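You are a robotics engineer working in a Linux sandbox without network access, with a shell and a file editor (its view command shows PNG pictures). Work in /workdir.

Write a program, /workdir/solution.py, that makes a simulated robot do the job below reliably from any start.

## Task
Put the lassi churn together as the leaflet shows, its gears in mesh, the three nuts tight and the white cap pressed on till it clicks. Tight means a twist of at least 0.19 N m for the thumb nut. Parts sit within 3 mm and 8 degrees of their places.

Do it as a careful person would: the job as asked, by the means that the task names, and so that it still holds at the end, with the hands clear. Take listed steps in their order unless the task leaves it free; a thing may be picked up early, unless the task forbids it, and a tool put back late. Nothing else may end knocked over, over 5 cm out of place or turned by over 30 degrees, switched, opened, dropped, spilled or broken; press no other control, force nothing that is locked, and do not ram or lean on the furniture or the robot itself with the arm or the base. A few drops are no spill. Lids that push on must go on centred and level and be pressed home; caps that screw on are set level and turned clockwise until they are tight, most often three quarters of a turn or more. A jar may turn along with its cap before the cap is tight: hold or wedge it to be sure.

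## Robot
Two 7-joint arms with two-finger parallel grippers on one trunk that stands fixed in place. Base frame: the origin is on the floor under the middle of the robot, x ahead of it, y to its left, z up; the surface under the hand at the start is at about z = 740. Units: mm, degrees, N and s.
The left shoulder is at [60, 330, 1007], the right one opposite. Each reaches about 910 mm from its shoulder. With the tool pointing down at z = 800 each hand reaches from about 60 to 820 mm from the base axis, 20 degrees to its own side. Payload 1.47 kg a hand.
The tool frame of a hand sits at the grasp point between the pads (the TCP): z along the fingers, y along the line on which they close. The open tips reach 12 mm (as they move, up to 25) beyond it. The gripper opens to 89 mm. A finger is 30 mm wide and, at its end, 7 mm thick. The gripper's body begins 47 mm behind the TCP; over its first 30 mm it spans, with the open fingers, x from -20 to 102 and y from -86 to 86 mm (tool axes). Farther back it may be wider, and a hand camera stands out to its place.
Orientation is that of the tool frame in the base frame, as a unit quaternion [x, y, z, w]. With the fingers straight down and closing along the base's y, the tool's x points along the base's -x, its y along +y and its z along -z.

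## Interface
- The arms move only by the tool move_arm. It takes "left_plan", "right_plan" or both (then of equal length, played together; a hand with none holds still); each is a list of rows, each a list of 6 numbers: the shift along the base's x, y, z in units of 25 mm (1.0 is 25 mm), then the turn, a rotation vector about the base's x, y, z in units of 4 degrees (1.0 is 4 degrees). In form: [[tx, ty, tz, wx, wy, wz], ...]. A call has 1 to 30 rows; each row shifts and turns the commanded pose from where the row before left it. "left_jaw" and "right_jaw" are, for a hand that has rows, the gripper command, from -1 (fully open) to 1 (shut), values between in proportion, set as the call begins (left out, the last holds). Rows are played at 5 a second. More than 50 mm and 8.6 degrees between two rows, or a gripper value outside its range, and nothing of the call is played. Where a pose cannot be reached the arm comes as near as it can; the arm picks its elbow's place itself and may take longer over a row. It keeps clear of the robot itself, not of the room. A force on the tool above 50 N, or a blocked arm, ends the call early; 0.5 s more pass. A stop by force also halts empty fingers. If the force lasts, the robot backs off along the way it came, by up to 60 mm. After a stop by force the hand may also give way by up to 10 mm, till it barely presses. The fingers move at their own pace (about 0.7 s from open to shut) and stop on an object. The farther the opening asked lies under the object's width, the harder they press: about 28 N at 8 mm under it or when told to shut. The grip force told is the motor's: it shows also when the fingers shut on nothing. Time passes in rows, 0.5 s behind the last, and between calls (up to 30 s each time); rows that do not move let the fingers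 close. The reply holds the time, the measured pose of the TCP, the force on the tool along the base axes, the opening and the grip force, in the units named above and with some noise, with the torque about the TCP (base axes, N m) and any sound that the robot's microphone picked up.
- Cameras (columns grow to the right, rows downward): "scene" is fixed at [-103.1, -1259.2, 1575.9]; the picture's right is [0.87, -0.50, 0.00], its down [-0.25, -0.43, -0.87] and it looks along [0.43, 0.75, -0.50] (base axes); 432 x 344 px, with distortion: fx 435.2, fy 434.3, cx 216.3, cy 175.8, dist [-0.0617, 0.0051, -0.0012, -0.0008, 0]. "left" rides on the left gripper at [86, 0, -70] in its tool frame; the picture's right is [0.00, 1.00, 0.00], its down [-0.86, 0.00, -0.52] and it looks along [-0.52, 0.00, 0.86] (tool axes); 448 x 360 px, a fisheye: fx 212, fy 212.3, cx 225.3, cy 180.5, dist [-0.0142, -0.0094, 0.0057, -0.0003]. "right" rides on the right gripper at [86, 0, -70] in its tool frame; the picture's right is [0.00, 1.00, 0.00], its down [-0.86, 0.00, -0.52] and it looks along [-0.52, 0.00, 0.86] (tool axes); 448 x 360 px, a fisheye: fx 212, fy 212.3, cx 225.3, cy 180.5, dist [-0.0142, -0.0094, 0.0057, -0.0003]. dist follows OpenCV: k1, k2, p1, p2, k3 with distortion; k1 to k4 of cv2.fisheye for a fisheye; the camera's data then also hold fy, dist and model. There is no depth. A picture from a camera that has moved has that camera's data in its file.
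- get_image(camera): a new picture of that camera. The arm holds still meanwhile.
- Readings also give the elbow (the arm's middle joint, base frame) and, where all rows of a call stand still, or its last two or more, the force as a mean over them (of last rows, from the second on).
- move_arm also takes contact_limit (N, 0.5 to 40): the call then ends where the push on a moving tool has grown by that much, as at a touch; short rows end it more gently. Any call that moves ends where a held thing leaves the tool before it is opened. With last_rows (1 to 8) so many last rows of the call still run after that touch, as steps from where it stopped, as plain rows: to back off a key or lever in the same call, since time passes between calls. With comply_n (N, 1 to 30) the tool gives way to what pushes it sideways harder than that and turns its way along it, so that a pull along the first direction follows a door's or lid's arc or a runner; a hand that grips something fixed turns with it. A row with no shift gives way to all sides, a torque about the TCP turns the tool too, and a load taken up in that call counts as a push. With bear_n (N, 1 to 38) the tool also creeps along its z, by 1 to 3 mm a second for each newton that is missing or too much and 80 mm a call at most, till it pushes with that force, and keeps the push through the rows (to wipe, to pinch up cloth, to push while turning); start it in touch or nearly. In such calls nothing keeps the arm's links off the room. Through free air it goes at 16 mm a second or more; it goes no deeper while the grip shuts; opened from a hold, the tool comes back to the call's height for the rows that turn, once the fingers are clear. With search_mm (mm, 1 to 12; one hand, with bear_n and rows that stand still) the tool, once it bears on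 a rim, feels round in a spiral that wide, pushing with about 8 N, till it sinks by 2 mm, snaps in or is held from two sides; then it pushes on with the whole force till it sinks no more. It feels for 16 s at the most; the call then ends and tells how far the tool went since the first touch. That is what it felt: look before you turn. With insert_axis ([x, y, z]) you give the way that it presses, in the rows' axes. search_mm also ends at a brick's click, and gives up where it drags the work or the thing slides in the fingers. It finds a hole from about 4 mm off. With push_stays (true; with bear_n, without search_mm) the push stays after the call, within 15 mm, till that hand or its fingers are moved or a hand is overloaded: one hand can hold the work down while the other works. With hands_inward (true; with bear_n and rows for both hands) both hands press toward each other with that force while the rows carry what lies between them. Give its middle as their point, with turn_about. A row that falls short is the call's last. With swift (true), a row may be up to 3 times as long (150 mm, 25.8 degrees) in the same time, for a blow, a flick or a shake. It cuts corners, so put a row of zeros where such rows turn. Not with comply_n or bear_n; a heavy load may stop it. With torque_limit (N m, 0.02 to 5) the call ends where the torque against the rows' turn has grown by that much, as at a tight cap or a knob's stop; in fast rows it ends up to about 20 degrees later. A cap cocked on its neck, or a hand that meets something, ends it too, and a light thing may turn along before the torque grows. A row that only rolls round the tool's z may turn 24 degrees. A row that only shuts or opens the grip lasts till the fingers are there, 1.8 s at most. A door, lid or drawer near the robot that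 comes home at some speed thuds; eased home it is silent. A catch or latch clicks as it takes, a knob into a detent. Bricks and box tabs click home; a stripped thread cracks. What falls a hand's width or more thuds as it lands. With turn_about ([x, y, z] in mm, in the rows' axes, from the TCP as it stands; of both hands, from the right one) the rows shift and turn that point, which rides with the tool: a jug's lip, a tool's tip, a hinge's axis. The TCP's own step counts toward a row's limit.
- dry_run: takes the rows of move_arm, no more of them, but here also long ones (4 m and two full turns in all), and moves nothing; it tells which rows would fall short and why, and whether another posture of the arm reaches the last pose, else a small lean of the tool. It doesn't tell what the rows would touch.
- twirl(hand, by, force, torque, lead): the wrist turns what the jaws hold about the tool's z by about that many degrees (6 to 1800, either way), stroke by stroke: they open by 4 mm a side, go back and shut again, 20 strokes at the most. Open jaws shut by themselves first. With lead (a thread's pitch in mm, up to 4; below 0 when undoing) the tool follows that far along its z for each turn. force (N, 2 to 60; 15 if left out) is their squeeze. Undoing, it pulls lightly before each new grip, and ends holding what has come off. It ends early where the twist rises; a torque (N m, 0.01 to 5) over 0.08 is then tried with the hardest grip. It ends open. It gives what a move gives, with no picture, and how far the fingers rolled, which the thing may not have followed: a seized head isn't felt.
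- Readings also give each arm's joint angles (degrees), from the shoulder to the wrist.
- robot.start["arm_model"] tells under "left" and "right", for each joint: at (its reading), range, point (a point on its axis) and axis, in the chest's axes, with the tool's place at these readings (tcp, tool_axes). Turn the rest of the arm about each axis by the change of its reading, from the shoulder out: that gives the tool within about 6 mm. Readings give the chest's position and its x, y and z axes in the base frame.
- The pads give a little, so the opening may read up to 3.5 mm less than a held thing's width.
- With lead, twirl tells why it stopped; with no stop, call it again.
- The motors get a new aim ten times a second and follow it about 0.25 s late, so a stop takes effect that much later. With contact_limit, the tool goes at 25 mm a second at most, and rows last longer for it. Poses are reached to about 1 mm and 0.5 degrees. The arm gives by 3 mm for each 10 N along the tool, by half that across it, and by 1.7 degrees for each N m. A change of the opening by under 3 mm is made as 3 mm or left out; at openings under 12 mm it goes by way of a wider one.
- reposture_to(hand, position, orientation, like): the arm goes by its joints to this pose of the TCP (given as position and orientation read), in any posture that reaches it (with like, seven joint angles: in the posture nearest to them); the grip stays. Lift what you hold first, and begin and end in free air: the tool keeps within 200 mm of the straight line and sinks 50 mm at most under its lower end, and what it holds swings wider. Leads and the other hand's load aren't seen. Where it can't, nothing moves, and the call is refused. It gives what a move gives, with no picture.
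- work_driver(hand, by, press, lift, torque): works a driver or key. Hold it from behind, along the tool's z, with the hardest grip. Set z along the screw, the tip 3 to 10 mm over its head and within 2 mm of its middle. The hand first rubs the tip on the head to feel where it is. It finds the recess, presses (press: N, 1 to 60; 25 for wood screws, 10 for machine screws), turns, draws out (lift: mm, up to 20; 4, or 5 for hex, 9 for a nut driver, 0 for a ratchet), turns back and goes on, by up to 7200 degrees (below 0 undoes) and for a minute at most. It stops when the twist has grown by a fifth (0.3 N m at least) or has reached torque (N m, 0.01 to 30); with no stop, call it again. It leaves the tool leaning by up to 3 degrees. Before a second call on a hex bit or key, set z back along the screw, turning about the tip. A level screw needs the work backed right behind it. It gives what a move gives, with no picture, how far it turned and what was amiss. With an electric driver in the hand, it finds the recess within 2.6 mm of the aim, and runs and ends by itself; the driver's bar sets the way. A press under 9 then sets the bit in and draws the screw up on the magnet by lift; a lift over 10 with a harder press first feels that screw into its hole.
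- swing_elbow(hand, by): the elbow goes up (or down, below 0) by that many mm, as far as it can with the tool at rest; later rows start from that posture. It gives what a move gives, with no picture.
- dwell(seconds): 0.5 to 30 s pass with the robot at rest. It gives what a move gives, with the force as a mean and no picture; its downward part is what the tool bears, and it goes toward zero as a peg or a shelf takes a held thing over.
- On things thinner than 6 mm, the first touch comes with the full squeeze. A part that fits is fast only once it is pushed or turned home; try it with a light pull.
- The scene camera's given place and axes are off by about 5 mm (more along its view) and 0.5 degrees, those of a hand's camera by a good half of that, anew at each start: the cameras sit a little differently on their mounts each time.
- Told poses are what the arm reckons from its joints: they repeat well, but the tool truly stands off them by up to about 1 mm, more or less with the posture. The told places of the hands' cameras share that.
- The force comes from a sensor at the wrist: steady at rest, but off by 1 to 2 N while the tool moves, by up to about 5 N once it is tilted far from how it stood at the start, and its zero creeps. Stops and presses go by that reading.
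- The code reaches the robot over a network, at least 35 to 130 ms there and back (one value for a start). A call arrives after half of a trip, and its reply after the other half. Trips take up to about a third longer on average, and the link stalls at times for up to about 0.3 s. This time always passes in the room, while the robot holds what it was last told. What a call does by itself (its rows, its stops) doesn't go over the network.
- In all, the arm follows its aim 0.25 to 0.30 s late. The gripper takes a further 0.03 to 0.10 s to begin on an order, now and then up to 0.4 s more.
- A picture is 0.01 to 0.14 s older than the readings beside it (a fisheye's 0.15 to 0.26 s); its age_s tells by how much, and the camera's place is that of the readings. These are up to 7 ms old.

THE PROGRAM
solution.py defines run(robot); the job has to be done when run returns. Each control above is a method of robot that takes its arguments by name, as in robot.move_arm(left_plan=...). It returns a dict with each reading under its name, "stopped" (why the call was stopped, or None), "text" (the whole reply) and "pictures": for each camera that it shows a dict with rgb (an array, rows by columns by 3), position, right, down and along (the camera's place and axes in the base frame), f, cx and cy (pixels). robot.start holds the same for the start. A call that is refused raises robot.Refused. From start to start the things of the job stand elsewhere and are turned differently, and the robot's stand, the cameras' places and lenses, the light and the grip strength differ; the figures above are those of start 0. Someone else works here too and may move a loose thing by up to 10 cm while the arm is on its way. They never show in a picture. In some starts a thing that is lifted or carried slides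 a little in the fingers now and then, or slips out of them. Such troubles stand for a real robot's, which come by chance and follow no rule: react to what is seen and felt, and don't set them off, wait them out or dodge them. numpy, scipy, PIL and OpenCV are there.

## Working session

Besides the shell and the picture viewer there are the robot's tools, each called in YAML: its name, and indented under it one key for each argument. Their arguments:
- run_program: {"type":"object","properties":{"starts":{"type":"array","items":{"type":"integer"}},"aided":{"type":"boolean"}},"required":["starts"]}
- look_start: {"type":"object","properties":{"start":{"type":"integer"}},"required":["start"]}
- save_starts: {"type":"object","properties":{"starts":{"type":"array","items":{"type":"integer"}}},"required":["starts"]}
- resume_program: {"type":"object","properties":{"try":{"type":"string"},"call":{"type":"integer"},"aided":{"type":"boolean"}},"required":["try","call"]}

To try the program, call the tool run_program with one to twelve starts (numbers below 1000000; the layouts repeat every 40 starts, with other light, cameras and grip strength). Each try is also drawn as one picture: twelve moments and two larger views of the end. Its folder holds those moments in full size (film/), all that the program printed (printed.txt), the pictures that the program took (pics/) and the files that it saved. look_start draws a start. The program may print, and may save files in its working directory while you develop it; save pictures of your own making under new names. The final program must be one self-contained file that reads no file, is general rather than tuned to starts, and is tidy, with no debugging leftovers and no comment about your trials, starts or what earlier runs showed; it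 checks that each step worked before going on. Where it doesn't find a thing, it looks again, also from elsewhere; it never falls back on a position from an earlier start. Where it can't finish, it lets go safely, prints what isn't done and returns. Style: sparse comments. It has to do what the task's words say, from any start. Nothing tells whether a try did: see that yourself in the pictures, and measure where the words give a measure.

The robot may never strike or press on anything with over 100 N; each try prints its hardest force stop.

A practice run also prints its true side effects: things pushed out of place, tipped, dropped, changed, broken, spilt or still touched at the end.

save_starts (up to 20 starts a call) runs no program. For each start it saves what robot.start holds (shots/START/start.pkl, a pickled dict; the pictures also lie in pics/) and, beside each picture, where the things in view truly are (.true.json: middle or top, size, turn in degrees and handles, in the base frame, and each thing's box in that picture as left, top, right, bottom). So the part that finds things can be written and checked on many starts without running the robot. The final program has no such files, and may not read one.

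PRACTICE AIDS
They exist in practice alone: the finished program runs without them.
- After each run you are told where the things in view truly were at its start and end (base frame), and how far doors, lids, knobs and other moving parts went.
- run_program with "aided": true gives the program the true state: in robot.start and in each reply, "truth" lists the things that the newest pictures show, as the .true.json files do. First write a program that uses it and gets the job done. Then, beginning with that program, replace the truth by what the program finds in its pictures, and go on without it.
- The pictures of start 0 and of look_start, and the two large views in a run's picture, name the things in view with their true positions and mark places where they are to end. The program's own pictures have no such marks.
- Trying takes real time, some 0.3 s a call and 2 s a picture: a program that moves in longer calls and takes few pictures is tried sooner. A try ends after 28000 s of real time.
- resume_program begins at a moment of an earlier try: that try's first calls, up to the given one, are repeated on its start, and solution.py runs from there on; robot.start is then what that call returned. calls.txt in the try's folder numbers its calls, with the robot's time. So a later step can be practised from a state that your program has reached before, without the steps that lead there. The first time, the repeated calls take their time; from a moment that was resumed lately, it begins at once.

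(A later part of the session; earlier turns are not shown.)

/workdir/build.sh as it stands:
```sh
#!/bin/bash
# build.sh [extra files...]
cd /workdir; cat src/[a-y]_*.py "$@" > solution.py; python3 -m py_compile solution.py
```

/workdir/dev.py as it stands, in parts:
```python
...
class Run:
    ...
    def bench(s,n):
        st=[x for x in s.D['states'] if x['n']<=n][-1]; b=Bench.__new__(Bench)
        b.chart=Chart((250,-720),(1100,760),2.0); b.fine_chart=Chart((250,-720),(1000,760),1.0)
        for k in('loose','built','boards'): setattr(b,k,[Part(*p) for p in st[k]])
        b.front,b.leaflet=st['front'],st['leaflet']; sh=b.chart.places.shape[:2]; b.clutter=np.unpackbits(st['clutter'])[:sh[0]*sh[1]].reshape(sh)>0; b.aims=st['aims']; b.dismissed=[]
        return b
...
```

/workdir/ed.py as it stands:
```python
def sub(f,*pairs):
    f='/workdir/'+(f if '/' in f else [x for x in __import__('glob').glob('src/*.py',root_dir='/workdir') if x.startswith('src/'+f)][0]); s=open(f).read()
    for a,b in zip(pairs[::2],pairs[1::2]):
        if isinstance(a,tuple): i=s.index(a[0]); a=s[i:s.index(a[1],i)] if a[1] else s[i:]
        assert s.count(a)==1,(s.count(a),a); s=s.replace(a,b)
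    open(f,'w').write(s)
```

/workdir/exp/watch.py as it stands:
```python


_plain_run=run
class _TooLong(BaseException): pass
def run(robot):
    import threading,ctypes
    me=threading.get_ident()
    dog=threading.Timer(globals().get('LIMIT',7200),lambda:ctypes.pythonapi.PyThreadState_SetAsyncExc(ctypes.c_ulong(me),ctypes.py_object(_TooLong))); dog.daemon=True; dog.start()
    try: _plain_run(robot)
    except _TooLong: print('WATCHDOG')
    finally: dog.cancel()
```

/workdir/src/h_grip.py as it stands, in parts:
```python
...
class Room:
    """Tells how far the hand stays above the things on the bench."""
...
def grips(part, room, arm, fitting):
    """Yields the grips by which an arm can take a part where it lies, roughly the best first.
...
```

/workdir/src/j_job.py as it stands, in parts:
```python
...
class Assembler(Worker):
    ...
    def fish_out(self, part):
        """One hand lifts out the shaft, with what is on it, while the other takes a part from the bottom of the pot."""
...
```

```bash
cd /workdir; python - <<'E'
from ed import sub
sub('j_','''            return self.fish_out(part)
        if 80 <''','''            if any(grips(part, Room(bench, [part, *bench.built[1:]]), self.right, False)):
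                return self.fish_out(part)
        elif 80 <''')
E
sed -n '/def make_room/,/def fish_out/p' src/j_job.py; python mkdrop.py 17 30:shaft@10 19:shaft@40 34:shaft@125 28:cover@50 39:shaft@55,deck@170; echo "LIMIT=3000" >> exp/drop.py; ./build.sh exp/trace.py exp/drop.py exp/watch.py; rm -rf runs/032_start{19,23,36,31}/pics
```

```text
    def make_room(self, part, fitter):
        """Clears away what keeps the hands from a part."""
        bench = self.bench
        if bench.in_pot(part.middle) and bench.fitted('shaft'):
            if any(grips(part, Room(bench, [part, *bench.built[1:]]), self.right, False)):
                return self.fish_out(part)
        elif 80 < apart(part.middle, bench.pot.middle) < 160 and any(grips(part, Room(bench, [part, *bench.built]), fitter, False)):
            self.slide_pot([part.middle])
            self.inspect(part)
            if part not in bench.loose or self.move_aside(part, fitter):
                return
        for other in sorted(bench.loose, key=lambda other: apart(other.middle, part.middle) - other.shape.girth):
            if other is not part and other in bench.loose and apart(other.middle, part.middle) < 100 + other.shape.girth:
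                self.inspect(other)
                if other not in bench.loose or self.move_aside(other, shun=lambda p: np.linalg.norm(p - part.middle[:2], axis=2) < 120):
                    return
        bench.dismiss(part)
        raise Mishap(f'there is no way to take the {part.kind}')

    def fish_out(self, part):
```

run_program:
  starts: [28,39,34,30,19]
  aided: true

```text
start 28: the program ran to its end; ended at 1212 s after 678 calls; force stops 0; side effects: none; picture: runs/034_start28/film.png
truly, at the start (base frame, mm): churn pot middle [615.0, -39.0, 788.0], turned -90.0 degrees; whisk shaft middle [660.0, -220.0, 801.0], turned -90.0 degrees; whisk star middle [743.0, -319.0, 747.0], turned -53.0 degrees; whisk star middle [674.0, -441.0, 757.0], turned 115.0 degrees; whisk sleeve middle [491.0, -180.0, 758.0], turned -176.0 degrees; gear deck middle [606.0, 272.0, 772.0], turned -90.0 degrees; small gear middle [598.0, -188.0, 757.0], turned -60.0 degrees; middle gear middle [377.0, -219.0, 754.0], turned -158.0 degrees; large gear middle [573.0, -308.0, 776.0], turned 78.0 degrees; cover spacer middle [501.0, -303.0, 758.0], turned -2.0 degrees; cover spacer middle [547.0, -210.0, 758.0], turned -103.0 degrees; cover spacer middle [373.0, -271.0, 748.0], turned -65.0 degrees; gear cover middle [445.0, 347.0, 766.0], turned -90.0 degrees; churn crank middle [391.0, -71.0, 756.0], turned -73.0 degrees; thumb nut middle [456.0, -313.0, 757.0], turned 95.0 degrees; thumb nut middle [467.0, -259.0, 757.0], turned -75.0 degrees
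truly, at the end (base frame, mm): churn pot middle [615.0, -39.0, 788.0], turned -90.0 degrees; gear deck middle [614.0, -39.0, 841.0], turned -91.0 degrees; small gear middle [615.0, -39.0, 837.0], turned 0.0 degrees; middle gear middle [643.0, -56.0, 837.0], turned -12.0 degrees; large gear middle [614.0, -90.0, 856.0], turned 101.0 degrees; cover spacer middle [645.0, -5.0, 838.0], turned -10.0 degrees; cover spacer middle [662.0, -99.0, 838.0], turned -13.0 degrees; gear cover middle [613.0, -53.0, 854.0], turned -91.0 degrees; churn crank middle [391.0, -71.0, 756.0], turned -73.0 degrees; thumb nut middle [456.0, -313.0, 757.0], turned 95.0 degrees; thumb nut middle [467.0, -259.0, 757.0], turned -75.0 degrees; thumb nut middle [376.0, -383.0, 749.0], turned 66.0 degrees; crank cap middle [542.0, -408.0, 758.0], turned 144.0 degrees; gear board middle [545.0, -320.0, 756.0], turned -90.0 degrees; deck board middle [534.0, 272.0, 749.0], turned -90.0 degrees
Stopped: harness done
Not fitted: nut, nut, nut, crank, cap.

start 39: the program ran to its end; ended at 507 s after 304 calls; force stops 0; side effects: none; picture: runs/034_start39/film.png
truly, at the start (base frame, mm): churn pot middle [558.0, 55.0, 788.0], turned 22.0 degrees; whisk shaft middle [710.0, -120.0, 801.0], turned -90.0 degrees; whisk star middle [783.0, -225.0, 752.0], turned 72.0 degrees; whisk star middle [710.0, -305.0, 757.0], turned -90.0 degrees; whisk sleeve middle [459.0, -85.0, 758.0], turned -174.0 degrees; gear deck middle [653.0, 359.0, 772.0], turned -89.0 degrees; small gear middle [504.0, -321.0, 757.0], turned 160.0 degrees; middle gear middle [586.0, -138.0, 757.0], turned -105.0 degrees; large gear middle [584.0, -303.0, 776.0], turned 26.0 degrees; cover spacer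 middle [513.0, -278.0, 758.0], turned -120.0 degrees; cover spacer middle [565.0, -204.0, 758.0], turned -123.0 degrees; cover spacer middle [650.0, -143.0, 758.0], turned 159.0 degrees; gear cover middle [460.0, 425.0, 766.0], turned -10.0 degrees; churn crank middle [424.0, 262.0, 762.0], turned -6.0 degrees; thumb nut middle [510.0, -123.0, 757.0], turned 44.0 degrees; thumb nut middle [425.0, -228.0, 749.0], turned 87.0 degrees
truly, at the end (base frame, mm): churn pot middle [558.0, 55.0, 788.0], turned 22.0 degrees; whisk shaft middle [558.0, 55.0, 795.0], turned -68.0 degrees; gear deck middle [559.0, 55.0, 841.0], turned -158.0 degrees; small gear middle [504.0, -321.0, 757.0], turned 160.0 degrees; middle gear middle [586.0, -138.0, 757.0], turned -105.0 degrees; large gear middle [584.0, -303.0, 776.0], turned 26.0 degrees; cover spacer middle [513.0, -278.0, 758.0], turned -120.0 degrees; cover spacer middle [565.0, -204.0, 758.0], turned -123.0 degrees; cover spacer middle [650.0, -143.0, 758.0], turned 159.0 degrees; gear cover middle [460.0, 425.0, 766.0], turned -10.0 degrees; churn crank middle [424.0, 262.0, 762.0], turned -6.0 degrees; thumb nut middle [510.0, -123.0, 757.0], turned 44.0 degrees; thumb nut middle [425.0, -228.0, 749.0], turned 87.0 degrees; thumb nut middle [467.0, -182.0, 757.0], turned 150.0 degrees; crank cap middle [437.0, -122.0, 758.0], turned -22.0 degrees; deck board middle [581.0, 358.0, 749.0], turned -89.0 degrees
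Stopped: harness done
Not fitted: small gear, middle gear, large gear, spacer, spacer, spacer, cover, nut, nut, nut, crank, cap.

start 34: the program ran to its end; ended at 189 s after 101 calls; force stops 0; side effects: none; picture: runs/034_start34/film.png
truly, at the start (base frame, mm): churn pot middle [632.0, 8.0, 788.0], turned -12.0 degrees; whisk shaft middle [710.0, -170.0, 801.0], turned -90.0 degrees; whisk star middle [768.0, -258.0, 754.0], turned -144.0 degrees; whisk star middle [801.0, -376.0, 747.0], turned -14.0 degrees; whisk sleeve middle [519.0, -306.0, 758.0], turned 178.0 degrees; gear deck middle [658.0, 275.0, 772.0], turned -90.0 degrees; small gear middle [612.0, -148.0, 757.0], turned -104.0 degrees; middle gear middle [424.0, -121.0, 752.0], turned -20.0 degrees; large gear middle [659.0, -277.0, 776.0], turned -151.0 degrees; cover spacer middle [444.0, -230.0, 758.0], turned -172.0 degrees; cover spacer middle [595.0, -279.0, 758.0], turned -50.0 degrees; cover spacer middle [479.0, -114.0, 748.0], turned 119.0 degrees; gear cover middle [471.0, 369.0, 766.0], turned -98.0 degrees; churn crank middle [475.0, 185.0, 766.0], turned -159.0 degrees; thumb nut middle [661.0, -148.0, 757.0], turned 70.0 degrees; thumb nut middle [560.0, -176.0, 758.0], turned -93.0 degrees
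truly, at the end (base frame, mm): churn pot middle [632.0, 8.0, 789.0], turned -12.0 degrees; whisk shaft middle [632.0, 8.0, 795.0], turned -102.0 degrees; whisk star middle [768.0, -258.0, 754.0], turned -144.0 degrees; whisk star middle [801.0, -376.0, 747.0], turned -14.0 degrees; whisk sleeve middle [519.0, -306.0, 758.0], turned 178.0 degrees; gear deck middle [658.0, 275.0, 772.0], turned -90.0 degrees; small gear middle [612.0, -148.0, 757.0], turned -104.0 degrees; middle gear middle [424.0, -121.0, 752.0], turned -20.0 degrees; large gear middle [659.0, -277.0, 776.0], turned -151.0 degrees; cover spacer middle [444.0, -230.0, 758.0], turned -172.0 degrees; cover spacer middle [595.0, -279.0, 758.0], turned -50.0 degrees; cover spacer middle [479.0, -114.0, 748.0], turned 119.0 degrees; gear cover middle [471.0, 369.0, 766.0], turned -98.0 degrees; churn crank middle [475.0, 185.0, 766.0], turned -159.0 degrees; thumb nut middle [661.0, -148.0, 757.0], turned 70.0 degrees; thumb nut middle [560.0, -176.0, 758.0], turned -93.0 degrees
Stopped: harness done
Not fitted: star, sleeve, star, deck, small gear, middle gear, large gear, spacer, spacer, spacer, cover, nut, nut, nut, crank, cap.

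start 30: the program ran to its end; ended at 581 s after 220 calls; force stops 0; side effects: none; picture: runs/034_start30/film.png
truly, at the start (base frame, mm): churn pot middle [554.0, 11.0, 788.0], turned -91.0 degrees; whisk shaft middle [610.0, -170.0, 801.0], turned -90.0 degrees; whisk star middle [681.0, -262.0, 752.0], turned 101.0 degrees; whisk star middle [636.0, -380.0, 757.0], turned -100.0 degrees; whisk sleeve middle [397.0, -329.0, 758.0], turned 106.0 degrees; gear deck middle [563.0, 308.0, 772.0], turned -89.0 degrees; small gear middle [361.0, -116.0, 753.0], turned -31.0 degrees; middle gear middle [329.0, -359.0, 755.0], turned -90.0 degrees; large gear middle [525.0, -350.0, 776.0], turned -90.0 degrees; cover spacer middle [480.0, -157.0, 758.0], turned -19.0 degrees; cover spacer middle [513.0, -191.0, 758.0], turned -152.0 degrees; cover spacer middle [383.0, -408.0, 758.0], turned -31.0 degrees; gear cover middle [347.0, 247.0, 758.0], turned -24.0 degrees; churn crank middle [384.0, 79.0, 756.0], turned 8.0 degrees; thumb nut middle [343.0, -259.0, 757.0], turned 119.0 degrees; thumb nut middle [503.0, -271.0, 757.0], turned -13.0 degrees
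truly, at the end (base frame, mm): churn pot middle [554.0, 11.0, 789.0], turned -92.0 degrees; whisk shaft middle [554.0, 11.0, 795.0], turned -93.0 degrees; whisk star middle [681.0, -262.0, 752.0], turned 101.0 degrees; whisk star middle [636.0, -380.0, 757.0], turned -100.0 degrees; whisk sleeve middle [397.0, -329.0, 758.0], turned 106.0 degrees; gear deck middle [563.0, 308.0, 772.0], turned -89.0 degrees; small gear middle [361.0, -116.0, 753.0], turned -31.0 degrees; middle gear middle [329.0, -359.0, 755.0], turned -90.0 degrees; large gear middle [525.0, -350.0, 776.0], turned -90.0 degrees; cover spacer middle [480.0, -157.0, 758.0], turned -19.0 degrees; cover spacer middle [513.0, -191.0, 758.0], turned -152.0 degrees; cover spacer middle [383.0, -408.0, 758.0], turned -31.0 degrees; gear cover middle [347.0, 247.0, 758.0], turned -24.0 degrees; churn crank middle [384.0, 79.0, 756.0], turned 8.0 degrees; thumb nut middle [343.0, -259.0, 757.0], turned 119.0 degrees; thumb nut middle [503.0, -271.0, 757.0], turned -13.0 degrees
Stopped: harness done
Not fitted: star, sleeve, star, deck, small gear, middle gear, large gear, spacer, spacer, spacer, cover, nut, nut, nut, crank, cap.

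start 19: the program ran to its end; ended at 197 s after 102 calls; force stops 0; side effects: none; picture: runs/034_start19/film.png
truly, at the start (base frame, mm): churn pot middle [508.0, 109.0, 788.0], turned -19.0 degrees; whisk shaft middle [660.0, -70.0, 801.0], turned -90.0 degrees; whisk star middle [760.0, -192.0, 747.0], turned -157.0 degrees; whisk star middle [649.0, -278.0, 757.0], turned 7.0 degrees; whisk sleeve middle [503.0, -248.0, 758.0], turned 162.0 degrees; gear deck middle [617.0, 396.0, 772.0], turned -92.0 degrees; small gear middle [592.0, -45.0, 757.0], turned -42.0 degrees; middle gear middle [401.0, -87.0, 757.0], turned 75.0 degrees; large gear middle [370.0, -292.0, 772.0], turned -99.0 degrees; cover spacer middle [590.0, -232.0, 758.0], turned 78.0 degrees; cover spacer middle [523.0, -290.0, 758.0], turned -94.0 degrees; cover spacer middle [505.0, -203.0, 758.0], turned 58.0 degrees; gear cover middle [424.0, 538.0, 762.0], turned 79.0 degrees; churn crank middle [492.0, 294.0, 766.0], turned 85.0 degrees; thumb nut middle [437.0, -235.0, 757.0], turned 90.0 degrees; thumb nut middle [536.0, -84.0, 757.0], turned -103.0 degrees
truly, at the end (base frame, mm): churn pot middle [508.0, 109.0, 789.0], turned -19.0 degrees; whisk shaft middle [508.0, 109.0, 795.0], turned -107.0 degrees; whisk star middle [760.0, -192.0, 747.0], turned -157.0 degrees; whisk star middle [649.0, -278.0, 757.0], turned 7.0 degrees; whisk sleeve middle [503.0, -248.0, 758.0], turned 162.0 degrees; gear deck middle [617.0, 396.0, 772.0], turned -92.0 degrees; small gear middle [592.0, -45.0, 757.0], turned -42.0 degrees; middle gear middle [401.0, -87.0, 757.0], turned 75.0 degrees; large gear middle [370.0, -292.0, 772.0], turned -99.0 degrees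; cover spacer middle [590.0, -232.0, 758.0], turned 78.0 degrees; cover spacer middle [523.0, -290.0, 758.0], turned -94.0 degrees; cover spacer middle [505.0, -203.0, 758.0], turned 58.0 degrees; gear cover middle [424.0, 538.0, 762.0], turned 79.0 degrees; churn crank middle [492.0, 294.0, 766.0], turned 85.0 degrees; thumb nut middle [437.0, -235.0, 757.0], turned 90.0 degrees; thumb nut middle [536.0, -84.0, 757.0], turned -103.0 degrees
Stopped: harness done
Not fitted: star, sleeve, star, deck, small gear, middle gear, large gear, spacer, spacer, spacer, cover, nut, nut, nut, crank, cap.
```

```bash
cd /workdir && ls && cat build.sh && df -h . | tail -1 && ls -d tries/* 2>/dev/null | tail -5; cat tf.sh; cat tr.sh
```

```text
__pycache__
bak_031
bak_032
both.sh
build.sh
cad1.pkl
cad1.py
cad2.pkl
cad2.py
cad3.pkl
cad3.py
cadfit.py
cases.py
dev.py
ed.py
exp
geo.py
leaf.py
lint.py
mkdrop.py
old_calibrate.py
pics
plotD.py
reach.py
runs
shots
solution.py
src
start0
stats.py
t1.py
t_bench.py
t_crank.py
t_drop.py
t_find.py
t_plan.py
t_rec.py
t_scan.py
t_shaft.py
t_tmp.py
t_tmp2.py
t_tumble.py
t_white.py
tf.sh
tr.sh
up.py
v
#!/bin/bash
# build.sh [extra files...]
cd /workdir; cat src/[a-y]_*.py "$@" > solution.py; python3 -m py_compile solution.py
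/dev/vda        252G  3.6G   78G   5% /
T () 
{ 
    awk -v a=$2 -v b=$3 '$1>=a && $1<=b' runs/033_start$1/trace.txt | sed -E 's/ +/ /g' | cut -c1-${4:-170}
}
#!/bin/bash
# tr.sh RUN : troubles per start
for d in runs/$(printf %03d $1)_start*; do echo "== ${d##*start} $(grep 'END real' $d/trace.txt | awk '{print $2"s sim",$5"s real"}')"; grep -E 'PRINT|REFUSED|Error|force on|blocked|thud' $d/trace.txt | sed -E 's/^ *([0-9]+) +[0-9]+ +(PRINT )?/\1 /' | awk '{n=$1;$1="";if($0==p){c++}else{if(p!="")print "  "f p (c>1?" x"c:"");p=$0;c=1;f=n}}END{print "  "f p (c>1?" x"c:"")}' | cut -c1-150 | sed 's/Not fitted.*//' ; done
```

```bash
cd /workdir && ./tr.sh 34; cp -r src bak_034; ./build.sh exp/trace.py exp/watch.py; python lint.py; cat exp/watch.py; wc solution.py
```

```text
== 19 197s sim 332s real
  63 > move_arm {'right_jaw': 0.552808988764045} heard: thud
  65 shaft: the shaft slipped out of the fingers
  100 Stopped: harness done
  102 
== 28 1212s sim 1869s real
  507 cover: the cover slipped out of the fingers
  676 Stopped: harness done
  678 
== 30 581s sim 1101s real
  65 shaft: the shaft slipped out of the fingers
  218 Stopped: harness done
  220 
== 34 189s sim 322s real
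  62 > move_arm {'right_jaw': 0.550561797752809} heard: thud
  64 shaft: the shaft slipped out of the fingers
  99 Stopped: harness done
  101 
== 39 506s sim 824s real
  63 > move_arm {'right_jaw': 0.550561797752809} heard: thud
  65 shaft: the shaft slipped out of the fingers
  261 deck: the deck slipped out of the fingers
  302 Stopped: harness done
  304 
default never used _wrap before
unused arg let_go self
unused arg measure_held self
unused arg prove_tight self
unused attr daemon 2492
271 2496


_plain_run=run
class _TooLong(BaseException): pass
def run(robot):
    import threading,ctypes
    me=threading.get_ident()
    dog=threading.Timer(globals().get('LIMIT',7200),lambda:ctypes.pythonapi.PyThreadState_SetAsyncExc(ctypes.c_ulong(me),ctypes.py_object(_TooLong))); dog.daemon=True; dog.start()
    try: _plain_run(robot)
    except _TooLong: print('WATCHDOG')
    finally: dog.cancel()
  2495  15594 133748 solution.py
```

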